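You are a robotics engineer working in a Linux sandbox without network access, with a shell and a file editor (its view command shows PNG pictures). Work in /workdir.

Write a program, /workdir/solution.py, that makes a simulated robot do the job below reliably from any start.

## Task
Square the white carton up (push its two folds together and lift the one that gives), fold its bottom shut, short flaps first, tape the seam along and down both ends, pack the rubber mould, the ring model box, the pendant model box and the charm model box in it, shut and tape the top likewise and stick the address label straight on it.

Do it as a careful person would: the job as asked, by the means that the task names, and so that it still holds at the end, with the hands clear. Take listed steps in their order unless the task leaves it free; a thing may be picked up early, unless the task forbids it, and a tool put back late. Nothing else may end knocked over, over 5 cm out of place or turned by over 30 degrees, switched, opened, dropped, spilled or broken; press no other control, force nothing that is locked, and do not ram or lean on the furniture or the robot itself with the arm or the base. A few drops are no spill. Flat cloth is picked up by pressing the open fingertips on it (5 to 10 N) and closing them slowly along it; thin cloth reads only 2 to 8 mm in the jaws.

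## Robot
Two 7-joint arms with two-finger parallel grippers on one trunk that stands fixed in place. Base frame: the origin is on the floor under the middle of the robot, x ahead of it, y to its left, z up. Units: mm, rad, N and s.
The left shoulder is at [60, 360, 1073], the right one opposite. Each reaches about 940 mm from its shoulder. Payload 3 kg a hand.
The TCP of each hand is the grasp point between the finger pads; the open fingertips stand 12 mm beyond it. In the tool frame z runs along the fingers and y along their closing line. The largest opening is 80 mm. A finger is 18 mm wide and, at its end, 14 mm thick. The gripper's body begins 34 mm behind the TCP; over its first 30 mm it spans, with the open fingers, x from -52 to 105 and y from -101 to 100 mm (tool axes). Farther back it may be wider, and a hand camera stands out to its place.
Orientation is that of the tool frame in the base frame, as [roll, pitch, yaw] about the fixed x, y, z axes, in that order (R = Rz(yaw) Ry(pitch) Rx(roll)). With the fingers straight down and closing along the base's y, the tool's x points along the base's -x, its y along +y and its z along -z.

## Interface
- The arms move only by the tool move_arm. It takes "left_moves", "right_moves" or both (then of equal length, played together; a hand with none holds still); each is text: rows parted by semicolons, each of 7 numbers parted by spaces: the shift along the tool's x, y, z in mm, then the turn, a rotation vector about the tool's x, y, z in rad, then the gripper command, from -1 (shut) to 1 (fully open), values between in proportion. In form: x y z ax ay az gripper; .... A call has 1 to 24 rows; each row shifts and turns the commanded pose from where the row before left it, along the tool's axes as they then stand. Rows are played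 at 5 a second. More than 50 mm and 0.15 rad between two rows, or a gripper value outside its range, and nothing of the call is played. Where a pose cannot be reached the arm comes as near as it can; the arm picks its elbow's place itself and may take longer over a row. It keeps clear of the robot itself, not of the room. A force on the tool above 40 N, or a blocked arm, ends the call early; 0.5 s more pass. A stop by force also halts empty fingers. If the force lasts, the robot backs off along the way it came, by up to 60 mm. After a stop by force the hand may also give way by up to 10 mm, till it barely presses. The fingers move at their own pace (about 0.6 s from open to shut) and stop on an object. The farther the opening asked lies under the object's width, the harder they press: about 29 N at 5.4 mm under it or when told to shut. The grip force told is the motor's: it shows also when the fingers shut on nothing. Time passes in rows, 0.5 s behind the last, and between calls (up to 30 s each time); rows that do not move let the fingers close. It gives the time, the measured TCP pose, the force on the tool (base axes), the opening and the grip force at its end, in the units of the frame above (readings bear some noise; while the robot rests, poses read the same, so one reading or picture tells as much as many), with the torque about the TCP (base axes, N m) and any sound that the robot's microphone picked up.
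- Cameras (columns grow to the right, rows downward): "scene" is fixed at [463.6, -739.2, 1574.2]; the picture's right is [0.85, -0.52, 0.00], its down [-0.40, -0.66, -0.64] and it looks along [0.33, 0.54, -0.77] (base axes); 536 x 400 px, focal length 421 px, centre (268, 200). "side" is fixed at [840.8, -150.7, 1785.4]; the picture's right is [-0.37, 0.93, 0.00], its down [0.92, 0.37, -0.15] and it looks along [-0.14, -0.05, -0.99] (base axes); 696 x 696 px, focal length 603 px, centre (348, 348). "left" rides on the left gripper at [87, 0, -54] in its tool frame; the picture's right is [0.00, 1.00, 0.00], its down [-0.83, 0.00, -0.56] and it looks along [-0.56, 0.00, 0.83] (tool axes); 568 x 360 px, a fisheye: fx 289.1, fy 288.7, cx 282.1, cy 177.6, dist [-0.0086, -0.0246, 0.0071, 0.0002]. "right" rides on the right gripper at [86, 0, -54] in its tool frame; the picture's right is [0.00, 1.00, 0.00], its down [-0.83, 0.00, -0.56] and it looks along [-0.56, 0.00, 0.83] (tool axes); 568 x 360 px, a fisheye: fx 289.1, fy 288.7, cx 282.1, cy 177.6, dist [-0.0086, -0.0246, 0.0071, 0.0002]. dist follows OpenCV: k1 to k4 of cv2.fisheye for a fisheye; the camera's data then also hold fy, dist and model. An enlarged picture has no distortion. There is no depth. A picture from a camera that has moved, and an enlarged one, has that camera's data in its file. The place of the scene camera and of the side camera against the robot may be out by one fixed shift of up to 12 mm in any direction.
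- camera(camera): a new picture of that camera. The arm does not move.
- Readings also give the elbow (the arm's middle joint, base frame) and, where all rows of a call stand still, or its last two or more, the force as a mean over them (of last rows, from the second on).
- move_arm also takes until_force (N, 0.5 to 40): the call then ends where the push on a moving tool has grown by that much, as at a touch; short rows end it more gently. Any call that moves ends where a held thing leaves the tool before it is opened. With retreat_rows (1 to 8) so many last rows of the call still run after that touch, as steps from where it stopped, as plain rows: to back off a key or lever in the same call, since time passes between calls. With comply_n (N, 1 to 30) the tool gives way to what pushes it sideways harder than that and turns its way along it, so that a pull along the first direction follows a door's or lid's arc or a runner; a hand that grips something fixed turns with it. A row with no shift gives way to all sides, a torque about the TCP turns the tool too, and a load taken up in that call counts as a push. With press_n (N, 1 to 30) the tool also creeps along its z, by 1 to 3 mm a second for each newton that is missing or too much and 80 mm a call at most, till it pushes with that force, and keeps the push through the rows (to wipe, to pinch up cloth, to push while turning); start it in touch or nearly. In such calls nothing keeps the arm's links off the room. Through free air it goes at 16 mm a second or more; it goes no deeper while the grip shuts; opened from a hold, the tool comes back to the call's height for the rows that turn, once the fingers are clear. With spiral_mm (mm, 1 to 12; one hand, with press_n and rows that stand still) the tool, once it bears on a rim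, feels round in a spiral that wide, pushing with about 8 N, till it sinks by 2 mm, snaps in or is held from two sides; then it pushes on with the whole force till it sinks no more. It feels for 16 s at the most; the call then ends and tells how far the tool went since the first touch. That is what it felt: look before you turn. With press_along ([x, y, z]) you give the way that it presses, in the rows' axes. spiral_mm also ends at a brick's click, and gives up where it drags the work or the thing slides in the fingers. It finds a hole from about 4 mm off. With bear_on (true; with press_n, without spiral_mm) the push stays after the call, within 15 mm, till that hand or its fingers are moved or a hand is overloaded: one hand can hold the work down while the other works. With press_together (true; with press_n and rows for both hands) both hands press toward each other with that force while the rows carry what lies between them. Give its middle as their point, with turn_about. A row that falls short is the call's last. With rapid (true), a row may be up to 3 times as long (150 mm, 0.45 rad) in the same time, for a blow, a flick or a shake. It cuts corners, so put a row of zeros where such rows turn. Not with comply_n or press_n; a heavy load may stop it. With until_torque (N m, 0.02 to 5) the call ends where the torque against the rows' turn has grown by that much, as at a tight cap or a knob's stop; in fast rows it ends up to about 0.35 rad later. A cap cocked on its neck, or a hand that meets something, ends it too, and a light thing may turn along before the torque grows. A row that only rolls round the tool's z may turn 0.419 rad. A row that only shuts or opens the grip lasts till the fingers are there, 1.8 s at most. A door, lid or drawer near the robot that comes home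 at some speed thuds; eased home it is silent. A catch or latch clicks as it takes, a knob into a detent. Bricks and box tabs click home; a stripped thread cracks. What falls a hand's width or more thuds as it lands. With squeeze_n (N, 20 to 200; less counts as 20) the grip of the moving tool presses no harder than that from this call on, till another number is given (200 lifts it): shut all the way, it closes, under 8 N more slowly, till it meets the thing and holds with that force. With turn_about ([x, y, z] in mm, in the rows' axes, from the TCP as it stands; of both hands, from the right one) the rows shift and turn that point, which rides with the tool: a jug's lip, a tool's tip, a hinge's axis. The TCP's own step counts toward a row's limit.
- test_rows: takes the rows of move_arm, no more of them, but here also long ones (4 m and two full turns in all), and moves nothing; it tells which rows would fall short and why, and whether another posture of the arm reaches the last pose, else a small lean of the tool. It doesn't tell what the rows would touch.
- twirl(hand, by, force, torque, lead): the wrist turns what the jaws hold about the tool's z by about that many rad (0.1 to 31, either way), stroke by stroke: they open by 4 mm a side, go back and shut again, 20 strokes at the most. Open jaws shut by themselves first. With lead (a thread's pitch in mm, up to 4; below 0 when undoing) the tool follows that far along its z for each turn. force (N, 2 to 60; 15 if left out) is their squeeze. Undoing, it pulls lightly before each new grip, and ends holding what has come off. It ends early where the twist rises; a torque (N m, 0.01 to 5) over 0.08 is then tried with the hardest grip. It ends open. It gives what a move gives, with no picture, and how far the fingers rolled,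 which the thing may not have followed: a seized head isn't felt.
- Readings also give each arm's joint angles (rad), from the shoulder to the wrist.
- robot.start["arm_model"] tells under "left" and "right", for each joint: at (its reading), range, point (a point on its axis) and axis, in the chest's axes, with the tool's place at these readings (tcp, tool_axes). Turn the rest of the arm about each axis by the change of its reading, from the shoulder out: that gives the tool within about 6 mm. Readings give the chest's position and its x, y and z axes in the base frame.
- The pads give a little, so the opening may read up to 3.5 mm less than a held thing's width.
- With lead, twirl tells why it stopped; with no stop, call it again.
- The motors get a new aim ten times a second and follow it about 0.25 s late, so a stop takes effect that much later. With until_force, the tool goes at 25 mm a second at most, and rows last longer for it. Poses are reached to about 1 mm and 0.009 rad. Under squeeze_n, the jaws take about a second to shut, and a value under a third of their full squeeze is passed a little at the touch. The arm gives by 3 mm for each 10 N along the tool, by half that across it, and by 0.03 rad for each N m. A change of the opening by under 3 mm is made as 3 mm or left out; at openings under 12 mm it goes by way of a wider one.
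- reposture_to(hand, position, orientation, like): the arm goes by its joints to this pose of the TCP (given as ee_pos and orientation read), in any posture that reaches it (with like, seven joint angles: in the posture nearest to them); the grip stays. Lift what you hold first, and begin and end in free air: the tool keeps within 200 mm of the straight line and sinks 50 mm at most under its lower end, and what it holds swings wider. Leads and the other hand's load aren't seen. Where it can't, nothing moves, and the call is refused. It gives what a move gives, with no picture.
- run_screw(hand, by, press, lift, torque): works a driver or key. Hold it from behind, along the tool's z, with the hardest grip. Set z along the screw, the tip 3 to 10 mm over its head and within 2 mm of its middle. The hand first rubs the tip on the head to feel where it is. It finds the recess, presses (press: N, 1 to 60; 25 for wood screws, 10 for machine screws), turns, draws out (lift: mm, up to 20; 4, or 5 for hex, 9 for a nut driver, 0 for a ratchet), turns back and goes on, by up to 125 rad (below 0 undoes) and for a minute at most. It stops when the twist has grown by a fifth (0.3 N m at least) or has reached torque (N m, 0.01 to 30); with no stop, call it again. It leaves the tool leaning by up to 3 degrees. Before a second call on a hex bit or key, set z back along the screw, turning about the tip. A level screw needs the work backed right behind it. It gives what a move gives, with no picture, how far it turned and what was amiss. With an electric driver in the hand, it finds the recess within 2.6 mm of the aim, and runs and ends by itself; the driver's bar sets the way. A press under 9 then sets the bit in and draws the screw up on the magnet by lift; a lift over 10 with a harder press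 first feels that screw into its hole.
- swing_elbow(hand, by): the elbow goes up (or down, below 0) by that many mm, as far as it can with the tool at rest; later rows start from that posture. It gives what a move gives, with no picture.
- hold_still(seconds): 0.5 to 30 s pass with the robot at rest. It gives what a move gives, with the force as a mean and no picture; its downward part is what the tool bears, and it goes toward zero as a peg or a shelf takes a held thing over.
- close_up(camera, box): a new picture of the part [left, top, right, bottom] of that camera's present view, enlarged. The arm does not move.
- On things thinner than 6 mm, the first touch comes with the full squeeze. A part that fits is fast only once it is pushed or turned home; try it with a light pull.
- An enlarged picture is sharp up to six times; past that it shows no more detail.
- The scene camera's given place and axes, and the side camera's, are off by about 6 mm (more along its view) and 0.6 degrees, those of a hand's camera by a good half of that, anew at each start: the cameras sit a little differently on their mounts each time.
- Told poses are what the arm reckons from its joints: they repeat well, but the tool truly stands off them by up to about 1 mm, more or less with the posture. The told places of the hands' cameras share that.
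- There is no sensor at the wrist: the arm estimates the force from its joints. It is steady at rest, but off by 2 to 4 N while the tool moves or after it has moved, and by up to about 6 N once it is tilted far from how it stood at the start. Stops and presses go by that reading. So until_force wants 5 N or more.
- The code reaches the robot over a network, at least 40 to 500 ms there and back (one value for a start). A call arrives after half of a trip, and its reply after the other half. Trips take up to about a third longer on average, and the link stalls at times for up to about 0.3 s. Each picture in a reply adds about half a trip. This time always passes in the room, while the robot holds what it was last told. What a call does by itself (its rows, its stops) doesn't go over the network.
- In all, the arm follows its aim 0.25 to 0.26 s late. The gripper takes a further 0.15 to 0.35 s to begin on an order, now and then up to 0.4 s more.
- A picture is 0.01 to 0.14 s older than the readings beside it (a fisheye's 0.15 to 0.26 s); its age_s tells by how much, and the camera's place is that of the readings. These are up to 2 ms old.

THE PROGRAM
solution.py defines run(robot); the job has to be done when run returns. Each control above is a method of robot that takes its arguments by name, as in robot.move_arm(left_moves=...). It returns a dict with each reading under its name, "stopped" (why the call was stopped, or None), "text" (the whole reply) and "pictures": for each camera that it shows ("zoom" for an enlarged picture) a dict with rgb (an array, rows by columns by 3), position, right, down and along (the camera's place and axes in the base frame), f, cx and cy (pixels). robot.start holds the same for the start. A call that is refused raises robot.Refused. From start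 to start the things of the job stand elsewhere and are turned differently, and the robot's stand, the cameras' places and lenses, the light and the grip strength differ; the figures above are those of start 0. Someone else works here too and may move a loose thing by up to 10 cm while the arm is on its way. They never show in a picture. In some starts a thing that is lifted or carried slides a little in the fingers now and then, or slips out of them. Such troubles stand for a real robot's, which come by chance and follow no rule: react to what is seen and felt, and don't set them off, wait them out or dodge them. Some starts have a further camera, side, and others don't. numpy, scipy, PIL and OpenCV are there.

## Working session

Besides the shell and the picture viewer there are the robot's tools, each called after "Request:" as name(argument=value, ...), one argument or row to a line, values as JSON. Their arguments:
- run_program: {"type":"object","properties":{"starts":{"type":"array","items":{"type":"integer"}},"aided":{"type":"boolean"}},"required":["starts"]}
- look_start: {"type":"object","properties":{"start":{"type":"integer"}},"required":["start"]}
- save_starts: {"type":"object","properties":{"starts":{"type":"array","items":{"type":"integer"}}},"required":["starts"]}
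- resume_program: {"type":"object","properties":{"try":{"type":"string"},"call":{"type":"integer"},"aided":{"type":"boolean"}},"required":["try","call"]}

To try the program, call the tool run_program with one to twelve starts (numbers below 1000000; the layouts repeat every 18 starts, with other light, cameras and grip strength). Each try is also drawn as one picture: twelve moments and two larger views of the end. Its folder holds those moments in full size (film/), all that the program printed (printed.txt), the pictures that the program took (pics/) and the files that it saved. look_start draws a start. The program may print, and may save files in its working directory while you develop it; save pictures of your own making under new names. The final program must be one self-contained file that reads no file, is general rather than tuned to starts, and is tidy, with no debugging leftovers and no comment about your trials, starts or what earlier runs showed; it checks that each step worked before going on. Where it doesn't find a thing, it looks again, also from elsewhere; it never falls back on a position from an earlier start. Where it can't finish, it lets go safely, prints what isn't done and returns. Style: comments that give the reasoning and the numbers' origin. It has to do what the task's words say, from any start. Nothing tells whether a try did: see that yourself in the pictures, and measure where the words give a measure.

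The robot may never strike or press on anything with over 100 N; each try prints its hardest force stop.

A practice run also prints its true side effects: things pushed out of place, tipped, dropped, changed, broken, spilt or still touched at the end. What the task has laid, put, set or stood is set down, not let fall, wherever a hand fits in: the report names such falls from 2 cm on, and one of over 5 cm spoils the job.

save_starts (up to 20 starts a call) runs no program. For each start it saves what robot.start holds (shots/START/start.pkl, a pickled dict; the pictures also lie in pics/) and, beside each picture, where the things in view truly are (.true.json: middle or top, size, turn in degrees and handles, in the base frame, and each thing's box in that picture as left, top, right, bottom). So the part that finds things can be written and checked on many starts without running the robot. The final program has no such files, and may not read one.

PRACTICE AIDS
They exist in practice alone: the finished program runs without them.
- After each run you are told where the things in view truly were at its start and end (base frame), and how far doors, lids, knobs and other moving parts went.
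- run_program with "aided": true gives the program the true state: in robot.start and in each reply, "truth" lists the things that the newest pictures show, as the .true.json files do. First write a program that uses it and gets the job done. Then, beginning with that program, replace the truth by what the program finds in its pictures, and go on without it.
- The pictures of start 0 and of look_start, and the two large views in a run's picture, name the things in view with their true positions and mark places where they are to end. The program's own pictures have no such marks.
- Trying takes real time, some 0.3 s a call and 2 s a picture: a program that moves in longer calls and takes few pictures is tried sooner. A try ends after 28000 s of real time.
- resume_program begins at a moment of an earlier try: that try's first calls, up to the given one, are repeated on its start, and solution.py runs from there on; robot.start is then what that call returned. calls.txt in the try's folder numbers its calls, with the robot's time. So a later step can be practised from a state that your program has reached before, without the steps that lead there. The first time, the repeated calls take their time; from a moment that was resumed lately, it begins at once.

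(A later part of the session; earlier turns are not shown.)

```bash
cd /workdir && cp -r src bak/src_c12a && wc -l src/* && cat dev/e1.py && cat dev/mk.sh && cat src/a_geom.py src/b_arm.py
```

```text
   175 src/a_geom.py
   307 src/b_arm.py
   268 src/c_sight.py
   277 src/d_paths.py
   301 src/e_eyes.py
   135 src/f_sites.py
   569 src/g_job.py
  2032 total
UNTIL=5; OOPS=1
#!/bin/bash
# usage: mk.sh [run-prefix step]  -> builds solution.py with debug hooks (dev/e1.py may override); prints the call to resume from
cd /workdir; cat src/*.py dev/armdata.py dev/dbg.py dev/e1.py > solution.py
python3 - "$@" <<'P' 
import sys,glob,pickle,zlib,base64
ck=None
if len(sys.argv)>2:
    f=glob.glob(f'runs/{sys.argv[1]}*/ck_{int(sys.argv[2]):02d}.pkl'); f=sorted(f,key=len)[0]; raw=open(f,'rb').read(); ck=base64.b64encode(zlib.compress(raw)).decode(); print(f,'call',pickle.loads(raw)['n'])
open('solution.py','a').write('\nCK=%r\n'%ck)
P
python3 -m py_compile solution.py
from contextlib import suppress
from copy import copy

import cv2
import numpy as np
from scipy.ndimage import gaussian_filter1d
from scipy.optimize import least_squares
from scipy.spatial.transform import Rotation
from scipy.special import expit, softmax

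X, Y, Z = np.eye(3)
HANDS = ("left", "right")
OTHER = {"left": "right", "right": "left"}


class Trouble(Exception):
    """A step did not do what it should."""


# ---------------------------------------------------------------- geometry
# Lengths are in mm and angles in degrees; only joint angles are in rad.

def vec(*values):
    return np.array(values, float)


def sin(angle):
    return np.sin(np.radians(angle))


def cos(angle):
    return np.cos(np.radians(angle))


def norm(v):
    return np.linalg.norm(v, axis=-1)


def unit(v):
    return v / (norm(v)[..., None] + 1e-12)


def heading(v):
    return np.degrees(np.arctan2(v[1], v[0]))


def wrap(angle, period=360):
    return (angle + period / 2) % period - period / 2


def turn(axis, angle):
    return Rotation.from_rotvec(unit(axis) * np.radians(angle)).as_matrix()


def rotvec(R):
    return Rotation.from_matrix(R).as_rotvec()


def axes(z, y):
    """Tool axes with the fingers along z and their closing line along y."""
    return np.column_stack([np.cross(y, z), y, z])


def lean(toward, tilt):
    """Fingers down, then tilted toward a level direction, closing across it.

    The hand camera trails; a negative tilt with the opposite direction puts it ahead.
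    """
    return axes(toward * sin(tilt) - Z * cos(tilt), np.cross(Z, toward))


class Pose:
    """A frame. pose @ other composes it with a frame, or maps points out of it."""

    def __init__(self, p, R=np.eye(3)):
        self.p, self.R = np.asarray(p, float), R

    def __matmul__(self, other):
        if isinstance(other, Pose):
            return Pose(self @ other.p, self.R @ other.R)
        if isinstance(other, list):
            return [self @ each for each in other]
        return other @ self.R.T + self.p

    def __add__(self, shift):
        return Pose(self.p + shift, self.R)

    def back(self, distance):
        """The same pose drawn back along its own z."""
        return self + -distance * self.R[:, 2]

    def inverse(self):
        return Pose(-self.p @ self.R, self.R.T)

    def gap(self, other):
        """Distance (mm) and turn (rad) to another pose."""
        return vec(norm(other.p - self.p), norm(rotvec(self.R.T @ other.R)))

    def toward(self, other, share):
        part = Rotation.from_rotvec(share * rotvec(self.R.T @ other.R)).as_matrix()
        return Pose(self.p + share * (other.p - self.p), self.R @ part)

    @property
    def yaw(self):
        return heading(self.R[:, 0])


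def spot(x, y, z, yaw=0.0):
    """The frame of a thing that stands upright."""
    return Pose(vec(x, y, z), turn(Z, yaw))


def stacked(poses):
    return np.array([pose.p for pose in poses]), np.array([pose.R for pose in poses])


def subdivide(paths, step, angle):
    """Cuts paths of equal length into equally many steps of at most so many mm and rad."""
    fine = [path[:1] for path in paths]
    for i in range(1, len(paths[0])):
        count = int(max(max(path[i - 1].gap(path[i]) / (step, angle)) for path in paths)) + 1
        for path, out in zip(paths, fine):
            out += [path[i - 1].toward(path[i], (k + 1) / count) for k in range(count)]
    return fine


CORNERS = np.array([(x, y, z) for x in (0, 1) for y in (0, 1) for z in (0, 1)])
EDGES = np.array([(a, a | bit) for a in range(8) for bit in (1, 2, 4) if not a & bit])


def boxes(*spans):
    """A shape: the eight corners each of boxes given as x from, to, y from, to, z from, to."""
    return np.array([np.where(CORNERS, span[1::2], span[::2]) for span in spans], float)


def brick(length, width, height):
    return boxes((-length / 2, length / 2, -width / 2, width / 2, 0, height))


def disc(radius):
    """A twelve-sided plate, as six strips across it."""
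    return np.vstack([spot(0, 0, -1, yaw) @ brick(2 * radius, 0.536 * radius, 1) for yaw in range(0, 180, 30)])


def filled(shape):
    """A shape as balls (centre and radius) of no size, at most 35 mm apart."""
    points = []
    for corners in shape:
        sides = corners[[4, 2, 1]] - corners[0]
        shares = np.meshgrid(*[np.linspace(0, 1, int(side / 35) + 2) for side in norm(sides)])
        points.append(corners[0] + np.reshape(shares, (3, -1)).T @ sides)
    return np.insert(np.vstack(points), 3, 0, axis=1)


def clearance(balls, shape):
    """Least gap between balls (..., n, 4) and the boxes of a shape."""
    least = np.full(balls.shape[:-2], 1e3)
    for corners in shape:
        sides = corners[[4, 2, 1]] - corners[0]
        beyond = np.abs((balls[..., :3] - corners.mean(0)) @ unit(sides).T) - norm(sides) / 2
        away = norm(np.maximum(beyond, 0)) + np.minimum(beyond.max(-1), 0)
        least = np.minimum(least, (away - balls[..., 3]).min(-1, initial=1e3))
    return least


def distances(points, shape):
    return clearance(np.insert(points, 3, 0, axis=-1)[..., None, :], shape)


def carried(p, R, balls):
    """Balls given in a frame, for each of several places (p, R) of that frame."""
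    centres = balls[:, :3] @ np.swapaxes(R, -1, -2) + p[..., None, :]
    return np.concatenate([centres, np.broadcast_to(balls[:, 3:], centres.shape[:-1] + (1,))], -1)


# ---------------------------------------------------------------- the arms

# The gripper as balls in its tool frame, from its stated outline: palm, the palm's corners,
# the block on its back, camera, guiding grip, wrist, and the fingers half open.
HAND_BALLS = np.array(
    [(0, y, -68, 32) for y in (-70, -35, 0, 35, 70)]
    + [(0, y, z, 19) for y in (-86, 86) for z in (-51, -88)]
    + [(-36, 0, -58, 24), (92, 0, -63, 21), (-42, 42, -135, 25)]
    + [(0, 0, z, 48) for z in (-125, -165, -205, -250)]
    + [(0, y, z, 10) for y in (-35, 35) for z in (2, -20)], float)
OPEN_HAND = np.vstack([HAND_BALLS[:-4], [(0, y * k, z, 10) for y, z in ((46, 4), (54, -20)) for k in (-1, 1)]])


def room_for(poses):
    """What a hand and its wrist take up at some poses, with a margin, as boxes."""
    return [pose @ boxes((-85, 85, -85, 85, -340, -40))[0] for pose in poses]


class Arm:
    """Kinematics of one arm, for many postures at once.

    The robot follows rows with the least joint motion, so a path is only as good as the
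    posture it starts in. This model plays paths through in advance to choose that posture.
    """

    def __init__(self, start, hand):
        model = start["arm_model"][hand]
        chest = Pose(start["chest position"], np.array(start["chest axes"]).T)
        self.zero = np.array(model["at"])
        self.low, self.high = np.array(model["range"]).T
        self.points = chest @ np.array(model["point"])
        self.axes = unit(np.array(model["axis"]) @ chest.R.T)
        self.cross = np.array([np.cross(np.eye(3), axis) for axis in self.axes])
        tool_axes = Rotation.from_matrix(np.array(model["tool_axes"]).T).as_matrix()
        self.tool = chest @ Pose(model["tcp"], tool_axes)
        self.shoulder = self.points[1]
        self.side = np.sign(self.shoulder[1])

    def forward(self, q):
        """Tool place and axes, joint points and joint axes for postures q (n, 7)."""
        R, shift = np.tile(np.eye(3), (len(q), 1, 1)), np.zeros((len(q), 3))
        points, joint_axes = np.empty((2, len(q), 7, 3))
        for i, cross in enumerate(self.cross):
            points[:, i], joint_axes[:, i] = R @ self.points[i] + shift, R @ self.axes[i]
            a = (q[:, i] - self.zero[i])[:, None, None]
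            R = R @ (np.eye(3) + np.sin(a) * cross + (1 - np.cos(a)) * (cross @ cross))
            shift = points[:, i] - R @ self.points[i]
        return R @ self.tool.p + shift, R @ self.tool.R, points, joint_axes

    def follow(self, q, p, R, steps, stops=True):
        """Moves postures to tool poses by damped least squares; gives them with their ease.

        Ease is the least room, in rad or the like, before anything limits the arm.
        With stops, a joint halts 0.1 rad short of its end and the others take over.
        """
        free = np.ones(q.shape, bool)
        for _ in range(steps):
            at, turned, points, joint_axes = self.forward(q)
            # Metres and rad, with a rad of the tool counted as 0.3 m.
            error = np.hstack([(p - at) / 1000, 0.3 * rotvec(R @ turned.transpose(0, 2, 1))])
            J = np.dstack([np.cross(joint_axes, at[:, None] - points) / 1000, 0.3 * joint_axes])
            J *= free[:, :, None]
            square = J.transpose(0, 2, 1) @ J + 1e-5 * np.eye(6)
            change = (J @ np.linalg.solve(square, error[:, :, None]))[:, :, 0]
            q = q + change * 0.4 / np.maximum(np.abs(change).max(1, keepdims=True), 0.4)
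            if stops:
                free &= (q > self.low + 0.1) & (q < self.high - 0.1)
                q = np.clip(q, self.low + 0.1, self.high - 0.1)
        elbow = points[:, 3] - self.shoulder
        room = np.column_stack([
            np.minimum(q - self.low, self.high - q),
            np.maximum(q[:, 3] - 0.47, 0) ** 2 - 0.01,            # reach to spare, in 100 mm
            8 * np.sqrt(np.linalg.eigvalsh(square)[:, 0]) - 0.1,  # singular postures
            (elbow[:, 2] + 170) / 300,                            # elbow near the table
            (elbow[:, 1] * self.side + 240) / 300,                # elbow near the other arm
            np.where(norm(error) > 0.003, -1, 1)])
        return q, room.min(1)

    def balls(self, q, load=None):
        """Hand, load, wrist housing, forearm and upper arm as balls, for postures q.

        The housing reaches 125 mm along the sixth joint's axis, toward the other arm.
        """
        p, R, points, joint_axes = self.forward(q)
        held = HAND_BALLS if load is None else np.vstack([HAND_BALLS, load])
        housing = points[:, 5:6] - self.side * joint_axes[:, 5:6] * vec(-20, 30, 80)[:, None]
        links = np.hstack([np.linspace(points[:, 5], points[:, 3], 6, axis=1)[:, 1:],
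                           np.linspace(points[:, 2], points[:, 1], 4, axis=1)])
        return np.hstack([carried(p, R, held), np.insert(housing, 3, 49, axis=2), np.insert(links, 3, 60, axis=2)])

    def play(self, q, p, R, blocks, work):
        """Plays paths (one for each posture) through; gives the least ease along each.

        A gap of 50 mm between forearm and room counts as much as a rad at a joint.
        work is a further obstacle, given in the frame of each path's start.
        """
        ease = np.full(len(q), 1.0)
        for i in range(p.shape[1]):
            q, now = self.follow(q, p[:, i], R[:, i], 4)
            forearm = self.balls(q)[:, -12:-4]
            gap = clearance(forearm, blocks)
            forearm[..., :3] = (forearm[..., :3] - p[:, :1]) @ R[:, 0]
            gap = np.minimum(gap, clearance(forearm, work))
            ease = np.minimum(ease, np.minimum(now, gap / 50))
        return ease

    def postures(self, paths, blocks, tries, like=None, work=()):
        """For each of several equally long paths, the best starting posture and its ease."""
        seeds = np.random.default_rng(0).uniform(
            [-1.5, -0.8, -1.5, 1, -2.5, 0, -3.4], [1.5, 1.4, 1.5, 2.8, 2.5, 3, 1.9], (tries, 7))
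        if like is not None:
            seeds[0] = like
        p = np.repeat([[pose.p for pose in path] for path in paths], tries, axis=0)
        R = np.repeat([[pose.R for pose in path] for path in paths], tries, axis=0)
        q = self.follow(np.tile(seeds, (len(paths), 1)), p[:, 0], R[:, 0], 18, False)[0]
        middle = (self.low + self.high) / 2
        q, ease = self.follow(middle + wrap(q - middle, 2 * np.pi), p[:, 0], R[:, 0], 4)
        fit = ease > 0
        if fit.any():
            ease[fit] = self.play(q[fit], p[fit], R[fit], blocks, work)
        # Past 0.45 more ease buys nothing, so the shorter way there decides.
        score = ease if like is None else np.minimum(ease, 0.45) - 0.02 * norm(q - like)
        best = score.reshape(-1, tries).argmax(1) + tries * np.arange(len(paths))
        return q[best], ease[best]


class Rig:
    """The two arms, commanded by poses in the base frame."""

    def __init__(self, robot):
        self.robot = robot
        self.arms = {hand: Arm(robot.start, hand) for hand in HANDS}
        self.reading = robot.start
        # Rows count from the commanded pose, which under load is not the measured one.
        self.aim = {hand: self.pose(hand) for hand in HANDS}
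        self.jaws = {hand: self.opening(hand) for hand in HANDS}
        self.load = {hand: None for hand in HANDS}
        self.room = {}
        self.sounds = []

    def pose(self, hand):
        R = Rotation.from_euler("xyz", self.reading[hand + "_orientation"]).as_matrix()
        return Pose(self.reading[hand + "_ee_pos"], R)

    def force(self, hand):
        return vec(*self.reading[hand + "_force"])

    def opening(self, hand):
        return self.reading[hand + "_opening"]

    def joints(self, hand):
        return vec(*self.reading[hand + "_joint angles"])

    def obstacles(self, *ignored):
        return [box for name, shape in self.room.items() if name not in ignored for box in shape]

    def note(self, reading):
        self.reading = reading
        if reading.get("heard"):
            self.sounds.append(str(reading["heard"]))

    def heard(self, sound):
        return any(sound in each for each in self.sounds)

    def row(self, hand, pose):
        change = self.aim[hand].inverse() @ pose
        self.aim[hand] = pose
        numbers = [*change.p, *rotvec(change.R), np.clip(self.jaws[hand] / 40 - 1, -1, 1)]
        return " ".join("%.4f" % number for number in numbers)

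    def move(self, paths, step=40, angle=0.14, rest=0, **options):
        """Plays each hand's list of poses, together, at so many mm and rad a row.

        Tells whether a touch that was asked for (until_force) ended it.
        """
        fine = subdivide([[self.aim[hand]] + path for hand, path in paths.items()], step, angle)
        fine = [path[1:] + path[-1:] * rest for path in fine]
        for first in range(0, len(fine[0]), 24):
            rows = {hand + "_moves": ";".join(self.row(hand, pose) for pose in path[first:first + 24])
                    for hand, path in zip(paths, fine)}
            self.note(self.robot.move_arm(**rows, **options))
            stop = self.reading["stopped"]
            short = [hand for hand in paths if hand + " hand out of" in self.reading["text"]]
            # A stop leaves both hands at their measured poses.
            for hand in (HANDS if stop else short):
                self.aim[hand] = self.pose(hand)
            if stop and "until_force" in options:
                return True
            if stop or short:
                raise Trouble(stop or "the %s arm did not reach its pose" % short[0])
        return False

    def go(self, hand, path, **options):
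        return self.move({hand: path if isinstance(path, list) else [path]}, **options)

    def shift(self, hand, by, **options):
        return self.go(hand, self.aim[hand] + by, **options)

    def touch(self, hand, by, force=6):
        """Moves by at most so much, until the hand meets something; gives where it did."""
        if not self.shift(hand, by, step=2, until_force=force):
            raise Trouble("the %s hand did not feel what it went for" % hand)
        return self.pose(hand)

    def bear(self, hand, force, along=-Z, most=20):
        """Presses on, by so many mm at most, till the push has grown by about that force; gives the shift.

        The arm gives 0.35 mm or more for each newton, so these steps don't overshoot.
        """
        start, idle = self.aim[hand].p, self.force(hand)
        while norm(self.aim[hand].p - start) < most:
            missing = force + (self.force(hand) - idle) @ along
            if missing < 0.2 * force:
                return self.aim[hand].p - start
            self.shift(hand, 0.35 * missing * along, step=2.5)
        raise Trouble("the %s hand found nothing to bear on" % hand)

    def grip(self, hand, opening, **options):
        if opening != self.jaws[hand]:
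            self.jaws[hand] = opening
            self.shift(hand, 0, **options)

    def other_arm(self, hand):
        other = OTHER[hand]
        return self.arms[other].balls(self.joints(other)[None], self.load[other])

    def gaps(self, hand, q):
        """For postures q, the least room to spare; the robot wants 50 mm between its arms."""
        mine, theirs = self.arms[hand].balls(q, self.load[hand]), self.other_arm(hand)

        def between(a, b):
            a, b = a[:, :, None], b[:, None]
            return (norm(a[..., :3] - b[..., :3]) - a[..., 3] - b[..., 3]).min((1, 2))

        return np.min([clearance(mine, self.obstacles()), between(mine, theirs) - 50,
                       between(mine[:, :-12], mine[:, -4:]) - 20], axis=0)

    def routes(self, hand, goal):
        """Joint paths to a posture, straight or by way of one other, best first."""
        arm, here = self.arms[hand], self.joints(hand)
        wanted = min(50, self.gaps(hand, np.array([here, goal])).min() - 5)
        spread = np.linspace(0, 0.9, 120)[:, None] * np.random.default_rng(0).normal(size=(120, 7))
        found = []
        for via in np.clip((here + goal) / 2 + spread, arm.low + 0.1, arm.high - 0.1):
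            q = np.vstack([np.linspace(here, via, 16), np.linspace(via, goal, 16)])
            gap = self.gaps(hand, q).min()
            if gap >= wanted and via[3] > 0.7:
                yield [here, via, goal] if found else [here, goal]
            found.append((gap, via))
        gap, via = max(found, key=lambda each: each[0])
        if gap > min(15, wanted):
            yield [here, via, goal]

    def travel(self, hand, *paths, beside=()):
        """Goes through free air to the start of a path, in the posture that suits the path.

        Of several paths, the earlier the better, it takes one that comes easy; gives that path.
        The posture leaves room for the other hand at the poses beside.
        """
        here = self.joints(hand)
        q, ease = self.arms[hand].postures(subdivide(paths, 50, 0.2), self.obstacles() + room_for(beside),
                                           max(24, 96 // len(paths)), here)
        ease = np.minimum(ease, self.gaps(hand, q) / 100)
        if ease.max() <= 0:
            raise Trouble("the %s arm cannot reach its work" % hand)
        score = np.minimum(ease, 0.3) - 0.02 * norm(q - here) - np.linspace(0, 0.2, len(paths))
        best = np.where(ease > 0, score, -np.inf).argmax()
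        self.assume(hand, q[best])
        self.go(hand, paths[best][0])
        return paths[best]

    def assume(self, hand, goal):
        for _ in range(4):
            for route in self.routes(hand, goal):
                # The robot plans long joint moves by itself, in wide swings; hops of at most
                # 0.8 rad go straight, so they stay on the route that was checked.
                hops = [q for a, b in zip(route, route[1:])
                        for q in np.linspace(a, b, int(np.abs(b - a).max() / 0.8) + 2)[1:]]
                done = 0
                while done < len(hops) and self.hop(hand, hops[done]):
                    done += 1
                if done == len(hops):
                    return
                if done:
                    break
        raise Trouble("the %s arm found no free way" % hand)

    def hop(self, hand, q):
        p, R = self.arms[hand].forward(q[None])[:2]
        try:
            self.note(self.robot.reposture_to(
                hand=hand, position=p[0].tolist(), like=q.tolist(),
                orientation=Rotation.from_matrix(R[0]).as_euler("xyz").tolist()))
        except self.robot.Refused:
            return False
        self.aim[hand] = self.pose(hand)
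        if self.reading["stopped"]:
            raise Trouble(self.reading["stopped"])
        return True

    def park(self, hand):
        """Takes a hand up and aside, out of the other's way and view."""
        aside = Pose(vec(420, self.arms[hand].side * 500 - 120, 1180), lean(X, 0))
        if norm(self.aim[hand].p - aside.p) > 10:
            self.travel(hand, [aside])
```

```bash
cd /workdir && cat src/g_job.py | head -420
```

```text
# ---------------------------------------------------------------- the job

def close(a, b, mm, degrees):
    return max(a.gap(b) / (mm, np.radians(degrees))) < 1


def check(worked, complaint):
    if not worked:
        raise Trouble(complaint)


class Job:
    """The steps of the job. Each begins from what it sees, so it can be tried again after trouble."""

    def __init__(self, robot):
        self.rig = Rig(robot)
        self.eyes = Eyes(self.rig)
        self.planner = Planner(self.rig, self.eyes)
        self.work = self.site = None    # what the carton was last placed for, and where
        self.held = {}                  # for a laden hand, the thing's name and the grasp on it
        self.used = []                  # the goods once packed, the feeder once empty
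        self.steps = [("find the things", self.eyes.survey),
                      ("square the carton up", self.erect),
                      ("stand the carton bottom up", self.stand_up),
                      ("fold the bottom shut", self.fold),
                      ("tape the bottom", self.tape),
                      ("turn the carton over", self.turn_over),
                      *[("pack the " + name, lambda name=name: self.pack(name)) for name in GOODS],
                      ("fold the top shut", self.fold),
                      ("tape the top", self.tape),
                      ("stick the label on", self.address)]

    @property
    def carton(self):
        return self.eyes.places["carton"]

    def loose(self):
        return [name for name in GOODS if name not in self.used]

    # ------------------------------------------------------------ keeping track

    def review(self):
        """Looks at all the things again, as they may have been moved or have slipped from a hand."""
        for name in THINGS:
            if name in self.loose() and name not in self.rig.room and self.eyes.sees_packed(name):
                self.used.append(name)
            if name not in self.used:
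                self.eyes.find(name, "right" if name in ("carton", "gun") else "left", [])

    def confirm(self, pictures):
        """Measures the carton afresh; the work planned only holds if it is about where it was."""
        expected = self.carton
        seen = self.eyes.recognise("carton", pictures)
        check(seen and close(expected, seen, 25, 8), "the carton is not as expected")
        return pictures

    def take_stand(self, paths, opening):
        """Brings hands to the starts of their paths on the carton, the nearer one first."""
        for hand in sorted(paths, key=lambda hand: norm(self.rig.aim[hand].p - self.carton.p)):
            self.rig.grip(hand, opening)
            self.rig.travel(hand, self.carton @ sparse(paths[hand]))

    def hover(self, hand, name, grasps, onward=lambda grasp: []):
        """Brings a hand over the best of some grasps() on a thing; gives it in the thing's frame.

        Things may be moved while the arm is on its way, so the hand stops short, where its
        camera sees the whole thing, and seeks it again.
        """
        self.rig.park(OTHER[hand])
        for _ in range(4):
            place = self.eyes.places[name]
            paths = [place @ [before(grasp), grasp] + onward(grasp) for grasp in grasps()]
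            check(paths, "there is no room to grasp the %s" % name)
            grasp = place.inverse() @ self.rig.travel(hand, *paths)[1]
            seen = self.eyes.recognise(name, [self.eyes.shoot(hand)])
            if seen and close(place, seen, 10, 8):
                self.rig.go(hand, [seen @ grasp + z * Z for z in (80, 35)], step=20)
                return grasp
            if not seen:
                self.eyes.find(name, hand, [])
        raise Trouble("the %s does not stay in one place" % name)

    def withdraw(self):
        """Takes both hands off the work, and sets down what they still hold."""
        rig, eyes, self.site = self.rig, self.eyes, None
        for hand in HANDS:
            if hand in self.held and rig.opening(hand) < 10:
                del self.held[hand]
                rig.load[hand] = None
            if rig.load[hand] is None:
                rig.grip(hand, max(rig.jaws[hand], 40))
        low = [hand for hand in HANDS if eyes.top and rig.aim[hand].p[2] < eyes.top + 240]
        if low:
            # Level hands may have the carton between them, so they draw back before they rise.
            clear = {hand: rig.aim[hand].back(20 * (rig.aim[hand].R[2, 2] > -0.3)) for hand in low}
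            rig.move({hand: [pose, pose + (eyes.top + 250 - pose.p[2]) * Z] for hand, pose in clear.items()}, step=10)
        for hand, (name, grasp) in list(self.held.items()):
            rig.park(OTHER[hand])
            self.put(hand, name, grasp, [eyes.places[name]])

    # ------------------------------------------------------------ moving things about

    def bring(self, *works):
        """Slides the carton to a place that suits some work, and clears the goods from there."""
        placed = self.site and self.work in works and close(self.carton, self.site, 25, 8)
        if self.site and not placed:
            self.review()
        shape = self.carton.inverse() @ self.rig.room["carton"]
        stuck = [name for name in self.loose() if not self.grasps("left", name)]
        if not placed:
            self.work, self.site = self.planner.site(self.carton, shape, works, stuck)
        work, site = self.work, self.carton if placed else self.site
        needed = carried(site.p, site.R, np.vstack([filled(shape), work.balls])) + (0, 0, 0, work.berth - 4)
        for _ in range(10):
            way = self.planner.slide(self.carton, site, shape, stuck)
            swept = np.vstack([needed, *carried(*stacked(way), filled(shape))])
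            for name in self.loose():
                if name not in stuck and clearance(swept, self.rig.room[name]) < 4:
                    self.set_aside(name, swept)
            if close(self.carton, site, 4, 2) or close(self.carton, site, 8, 4) and self.planner.ease(
                    [self.carton], shape, work, np.ones(1), 0.15):
                return
            self.drag(way)
        raise Trouble("the carton does not follow the hand")

    def drag(self, way):
        """Slides the carton by an upright flap, or else by bearing on it."""
        rig, eyes = self.rig, self.eyes
        pinch = eyes.skew and pinching(eyes.upper)
        grasps = pinch or (dragging(LID)[1::2] if eyes.skew else dragging(12))      # a pad on each long flap
        rig.grip("right", 40 if pinch else 80)
        grasp = self.hover("right", "carton", lambda: grasps, lambda grasp: [pose @ grasp for pose in way])
        rig.go("right", self.carton @ grasp + 4 * Z, step=15)
        if pinch:
            rig.grip("right", 0, squeeze_n=200)
            rig.shift("right", 3 * Z)
        else:
            rig.bear("right", 10)
        grasp = self.carton.inverse() @ rig.aim["right"]
        path = subdivide([[pose @ grasp for pose in way]], 12, 0.05 if pinch else 0.02)[0][1:]
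        if not pinch:
            # Two pads slip if they twist a carton on the spot; one that slides in circles turns freely.
            path = [pose + 10 * turn(Z, 45 * i) @ X for i, pose in enumerate(path)] + path[-1:]
        rig.go("right", path)
        rig.grip("right", 40 if pinch else 80)
        rig.shift("right", 130 * Z)
        eyes.place("carton", way[-1])
        eyes.find("carton", "right", [eyes.shoot("right")])

    def access(self, hand, poses, *ignored):
        """The room (mm, up to 15) that an open hand has on its way to each of some grasps."""
        rig, paths = self.rig, [[before(pose), pose + 70 * Z, pose + 35 * Z, pose] for pose in poses]
        room = clearance(carried(*stacked(sum(paths, [])), OPEN_HAND), rig.obstacles("bench", *ignored))
        ease = rig.arms[hand].postures(paths, rig.obstacles(), 16)[1]
        return np.minimum(room.reshape(-1, 4).min(1), 100 * ease - 8).clip(None, 15)

    def grasps(self, hand, name, least=0):
        """The ways in which a hand can take one of the goods, best first; it is the right that packs.

        The hand's balls are some 6 mm too big, so at need the room may be as little as least.
        """
        ways = holds(self.eyes.things[name].size, hand == "right")
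        room = self.access(hand, self.eyes.places[name] @ ways, name).clip(None, 8)
        order = np.argsort(np.linspace(0, 6, len(ways)) - room)[:12]
        return [ways[i] for i in order if room[i] > np.clip(room.max() - 2, least, 0)]

    def pick(self, hand, name, grasps, opening, squeeze):
        """Lifts a thing by one of some grasps(); gives the hand's pose in the thing's frame."""
        rig, eyes = self.rig, self.eyes
        for _ in range(4):
            rig.grip(hand, opening)
            grasp = self.hover(hand, name, grasps)
            pose, thing = eyes.places[name] @ grasp, eyes.things[name]
            if not rig.go(hand, pose, until_force=7):
                eyes.lifted |= {name} & set(GOODS)
                rig.grip(hand, 0, squeeze_n=squeeze)
                rig.shift(hand, 130 * Z, step=25); st('picked',[hand])
                if abs(rig.opening(hand) - thing.size @ np.abs(grasp.R[:, 1]).round()) < 7:
                    if name in GOODS and on_edge(thing.size) and grasp.R[2, 0] < -0.5:
                        eyes.things[name], grasp = GOODS[name], laid_flat(thing.size, grasp)
                    self.held[hand], rig.load[hand] = (name, grasp), filled(grasp.inverse() @ eyes.things[name].bulk)
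                    del rig.room[name]
                    return grasp
                rig.go(hand, pose, until_force=7)
                rig.grip(hand, opening)
            rig.shift(hand, 130 * Z)
        raise Trouble("the %s could not be picked up" % name)

    def let_go(self, hand):
        self.rig.grip(hand, min(self.rig.opening(hand) + 14, 80))
        self.rig.load[hand] = None
        del self.held[hand]

    def put(self, hand, name, grasp, places):
        """Stands the held thing at the best of some places on the bench."""
        rig = self.rig
        pose = rig.travel(hand, *[[place @ grasp + z * Z for z in (110, 0)] for place in places])[1]
        rig.go(hand, pose + 40 * Z, step=25)
        rig.touch(hand, -55 * Z, 5)
        self.let_go(hand)
        self.eyes.place(name, pose @ grasp.inverse())
        rig.shift(hand, 60 * Z)
        rig.jaws[hand] = 80
        rig.go(hand, before(pose))
        self.eyes.find(name, hand, [self.eyes.shoot(hand)])
        self.eyes.lifted.discard(name)

    def set_aside(self, name, swept, hand_over=False):
        """Moves one of the goods out of the way of some balls, and before it any that hem it in.

        To hand it over, it goes where the right hand can take it for packing.
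        """
        eyes, place = self.eyes, self.eyes.places[name]
        for other in self.loose():
            beside = 0 < norm(eyes.places[other].p - place.p) < 150
            if beside and not self.grasps("left", name) and self.grasps("left", other):
                self.set_aside(other, [*swept, vec(*place.p, 90)])
        grasp = self.pick("left", name, lambda: self.grasps("left", name, -6), 80, 20)
        near = vec(450, 0 if hand_over else 300, 0)
        places = [Pose(p, turn(Z, yaw) @ place.R) for margin in (80, 55)
                  for p in eyes.free_spots(near, margin, swept)[:60:3] for yaw in (0, -45, 45, -90, 90)]
        check(places, "the bench has no room for the %s" % name)
        room = self.access("left", [place @ grasp for place in places])
        if hand_over:
            taken = sum([place @ holds(GOODS[name].size, True)[:2] for place in places], [])
            room = np.minimum(room, self.access("right", taken).reshape(-1, 2).max(1))
        print('  aside',name,hand_over,room.max(),(room>10).sum())
        self.put("left", name, grasp, [places[i] for i in np.flatnonzero(room > room.max() - 2)[:8]])

    # ------------------------------------------------------------ setting the carton up

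    def erect(self):
        if not self.eyes.skew:
            self.bring(ERECTING)
            self.square()
            self.lock()
        self.eyes.find("carton", "left", self.look_into_mouth())
        check(abs(self.eyes.skew - 90) < 15, "the carton does not stay square")

    def look_into_mouth(self):
        return [self.eyes.look("left", self.carton.p, self.carton.yaw + 55, 380, 45)]

    def square(self):
        """Pushes the two folds together and lifts the right one; ends with that hand holding the carton square."""
        rig, eyes = self.rig, self.eyes
        self.take_stand({hand: [beside_fold(hand, 110)] + [squaring(hand, a) for a in OPENING] for hand in HANDS}, 50)
        self.confirm([eyes.shoot(hand) for hand in HANDS])
        flat = self.carton
        rig.move({hand: flat @ [beside_fold(hand, 30), beside_fold(hand, 5)] for hand in HANDS}, step=20)
        # The left fold is only 7 mm high, so that hand feels for the bench.
        low = (rig.touch("left", -15 * Z).p - (flat @ beside_fold("left", -3)).p) * Z
        rig.move({"left": [flat @ beside_fold("left", 0) + low, flat @ squaring("left", 0) + low],
                  "right": flat @ [beside_fold("right", 0), squaring("right", 0) + 5 * X]}, step=5)
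        # Where the right hand feels the carton against the left tells its length to the millimetre.
        slack = {"left": low, "right": rig.touch("right", flat.R @ X * -15).p - (flat @ squaring("right", 0)).p}
        print('slack',low[2].round(1),flat.R.T@slack['right'])
        for part in (OPENING[:19],OPENING[19:]):
            rig.move({hand: [flat @ squaring(hand, a) + slack[hand] for a in part] for hand in HANDS}, step=4)
            st('sq%d'%part[-1])
        rig.bear("right", 25, rig.aim["right"].R[:, 2], 40); st('cradle')
        eyes.lower, eyes.upper, eyes.skew = OPEN, OPEN, 90
        lying = eyes.place("carton", flat @ LYING)
        rig.go("left", [rig.aim["left"] + lying.R @ by for by in (vec(-15, 0, 0), vec(-40, 20, 0))], step=8)
        rig.shift("left", 180 * Z)

    def lock(self):
        """Folds one short flap in, which keeps the walls from springing back; it only fits a square carton."""
        rig, eyes = self.rig, self.eyes
        for _ in range(6):
            pictures = self.look_into_mouth()
            if not eyes.recognise("carton", pictures):
                pictures = [eyes.look("left", self.carton.p, self.carton.yaw + 20, 420, 35)]
                check(eyes.recognise("carton", pictures), "the carton did not open")
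            if eyes.flap(2, pictures) > 35:
                break
            if abs(eyes.skew - 90) > 1.5:
                rig.shift("right", -WIDTH * cos(eyes.skew) * self.carton.R[:, 0], step=3)
                continue
            rig.grip("left", 0)
            path = rig.travel("left", self.carton @ locking())
            rig.go("left", path[1], step=25)
            rig.go("left", path[2:], step=6); st('lock')
            rig.go("left", path[::-1], step=25)
            eyes.expect(2, 52)
        rig.go("right", [rig.aim["right"] + self.carton.R @ by for by in (vec(6, 10, 0), vec(40, 40, 0))], step=5)
        rig.shift("right", 100 * Z)

    def roll(self, axis, angle, shape, grasp):
        """Turns the carton between both hands; gives the pose in which that leaves it."""
        rig, carton = self.rig, self.carton
        axis = carton.R @ axis
        approach, carry, retreat = ({hand: rolling(hand, carton, axis, angle, shape, grasp)[k] for hand in HANDS}
                                    for k in range(3))
        self.take_stand({hand: carton.inverse() @ (approach[hand] + carry[hand] + retreat[hand]) for hand in HANDS}, 40)
        check(not rig.move({hand: approach[hand][:2] for hand in HANDS}, until_force=12),
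              "a hand met something beside the carton")
        idle = (rig.force("left") - rig.force("right")) @ axis
        rig.move({hand: approach[hand][2:] for hand in HANDS}, step=10); print('  squeeze',round((rig.force("left") - rig.force("right")) @ axis - idle))
        check((rig.force("left") - rig.force("right")) @ axis > idle + 4, "the carton is not between the hands")
        rig.move(carry, step=15, angle=0.1); st('rolled')
        rig.move(retreat, step=10, angle=0.1)
        return rolled(carton, axis, angle, shape)

    def look_over(self):
        eyes = self.eyes
        eyes.find("carton", "left", [eyes.look(hand, self.carton.p, -SIDE[hand] * 50) for hand in HANDS])

    def stand_up(self):
        if self.carton.R[2, 2] < 0.5:
            self.eyes.place("carton", self.roll(*STANDING_UP))
        self.look_over()

    def turn_over(self):
        eyes = self.eyes
        if eyes.lower is OPEN:
            self.bring(FLIPPING)
            carton = self.roll(*TURNING_OVER)
            eyes.lower, eyes.upper, eyes.skew = SHUT, OPEN, 90
            eyes.place("carton", carton @ Pose(0 * Z, turn(Y, 180)))
        self.look_over()

    # ------------------------------------------------------------ shutting and taping an end

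    def fold(self):
        rig, eyes = self.rig, self.eyes
        self.bring(*SEALING)
        if eyes.upper[1] < FOLDED:
            self.crease()
            rig.grip("right", 80)
            gap = FLAP * (sin(eyes.upper[2]) - sin(eyes.upper[0])) / 2
            rig.go("right", self.carton @ holding_short_flaps(gap), step=12); st('hold',['right'])
            self.fold_long_flap("left", 1)
        self.stand_by_flaps(1)
        if eyes.upper[3] < FOLDED:
            self.fold_long_flap("right", 3)
        self.stand_by_flaps(3)

    def crease(self):
        """Overbends the short flaps; each springs back by half, far enough in for one hand to hold both."""
        rig, eyes = self.rig, self.eyes
        for _ in range(5):
            self.take_stand({"left": sum(folding("left"), []),
                             "right": holding_short_flaps() + creasing(1) + creasing(-1)}, 70)
            pictures = self.confirm([eyes.shoot(hand) for hand in HANDS])
            angle, k = min((eyes.flap(k, pictures), k) for k in (0, 2))
            if angle > 49:
                return
            path = self.carton @ creasing(1 - k, angle)
            rig.grip("right", 0)
            rig.go("right", path[:2])
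            rig.go("right", path[2:-1], step=6)
            rig.go("right", [path[-1], self.carton @ holding_short_flaps()[0]])
            eyes.expect(k, 58)
        raise Trouble("the short flaps do not stay in")

    def fold_long_flap(self, hand, k):
        """Folds a long flap flat. It springs back by half, which still keeps the short flaps down."""
        rig = self.rig
        approach, first, second, back = self.carton @ list(folding(hand, self.eyes.upper[k]))
        rig.go(hand, approach[1:-1], step=25)
        rig.go(hand, approach[-1:] + first, step=5); st('f40',[hand])
        if hand == "left":
            rig.shift("right", 130 * Z, step=15)
            rig.shift("right", self.carton.R @ vec(0, -100, 40))
        rig.go(hand, second, step=8); st('f95',[hand])
        rig.go(hand, back)
        self.eyes.expect([0, 2, k], (87, 87, 45))

    def stand_by_flaps(self, k):
        self.take_stand({hand: sum(folding(hand), []) for hand in HANDS}, 70)
        pictures = self.confirm([self.eyes.shoot(hand) for hand in HANDS])
        check(self.eyes.flap(k, pictures) > FOLDED, "a long flap does not stay in")

    def tape(self):
        rig, eyes = self.rig, self.eyes
        self.bring(*SEALING)
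        self.pick("right", "gun", lambda: [HANDLE], 60, 200)
        rig.travel("right", self.carton @ sparse(sum(taping(self.work.onward), [])), beside=self.carton @ holding_long_flaps()); eyes.shoot('right')
        self.confirm([eyes.look("left", self.carton.p + 60 * Z, self.carton.yaw - 50, 400, 55)])
        self.draw_tape()
        eyes.expect(range(4), SHUT)
        self.put("right", "gun", HANDLE, [eyes.places["gun"]])
        for hand, end, yaw in (("left", -1, -25), ("right", 1, 150)):
            picture = eyes.look(hand, self.carton.p, self.carton.yaw + yaw, 380, 50)
            self.confirm([picture])
            check(eyes.taped(end, picture), "the tape does not run along the seam and down both ends")

    def start_tape(self, stroke):
        """Rolls up the far wall; the tape has caught there once it is heard to unwind."""
        rig, outward, clear = self.rig, self.carton.R[:, 0], self.rig.aim["right"]
        rig.sounds.clear()
        for deeper in (0, 6, 12):
            rig.go("right", [pose + -deeper * outward for pose in stroke], step=7); gr('start')
            if rig.heard("rip"):
                return
            rig.go("right", [clear + 54 * Z, clear], step=7)
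        raise Trouble("the tape does not catch on the carton")

    def press_roller(self):
        """Shifts the gun along its length till the roller bears on the lid with 10 N; gives that shift.

        The force reading errs by as much as the tape needs to stick. The arm's give tells it
        better, 0.45 mm for each newton.
        """
        rig, shift = self.rig, 0
        for _ in range(3):
            aim, at = (pose @ GUN_GRIP.inverse() for pose in (rig.aim["right"], rig.pose("right")))
            missing = np.clip(4.5 + (aim.p - at.p)[2], -4, 4)
            if abs(missing) < 1:
                break
            rig.shift("right", missing * aim.R[:, 0], step=3); gr('  press')
            shift += missing
        return shift

    def draw_tape(self):
        """One strip from the far wall to the near one, while the left hand holds the carton."""
        rig, carton, onward = self.rig, self.carton, self.work.onward
        slide = onward * carton.R[:, 0]
        parts, steady = iter(carton @ taping(onward)), (carton + slide) @ steadying()
        deeper, inward = 0, 0
```

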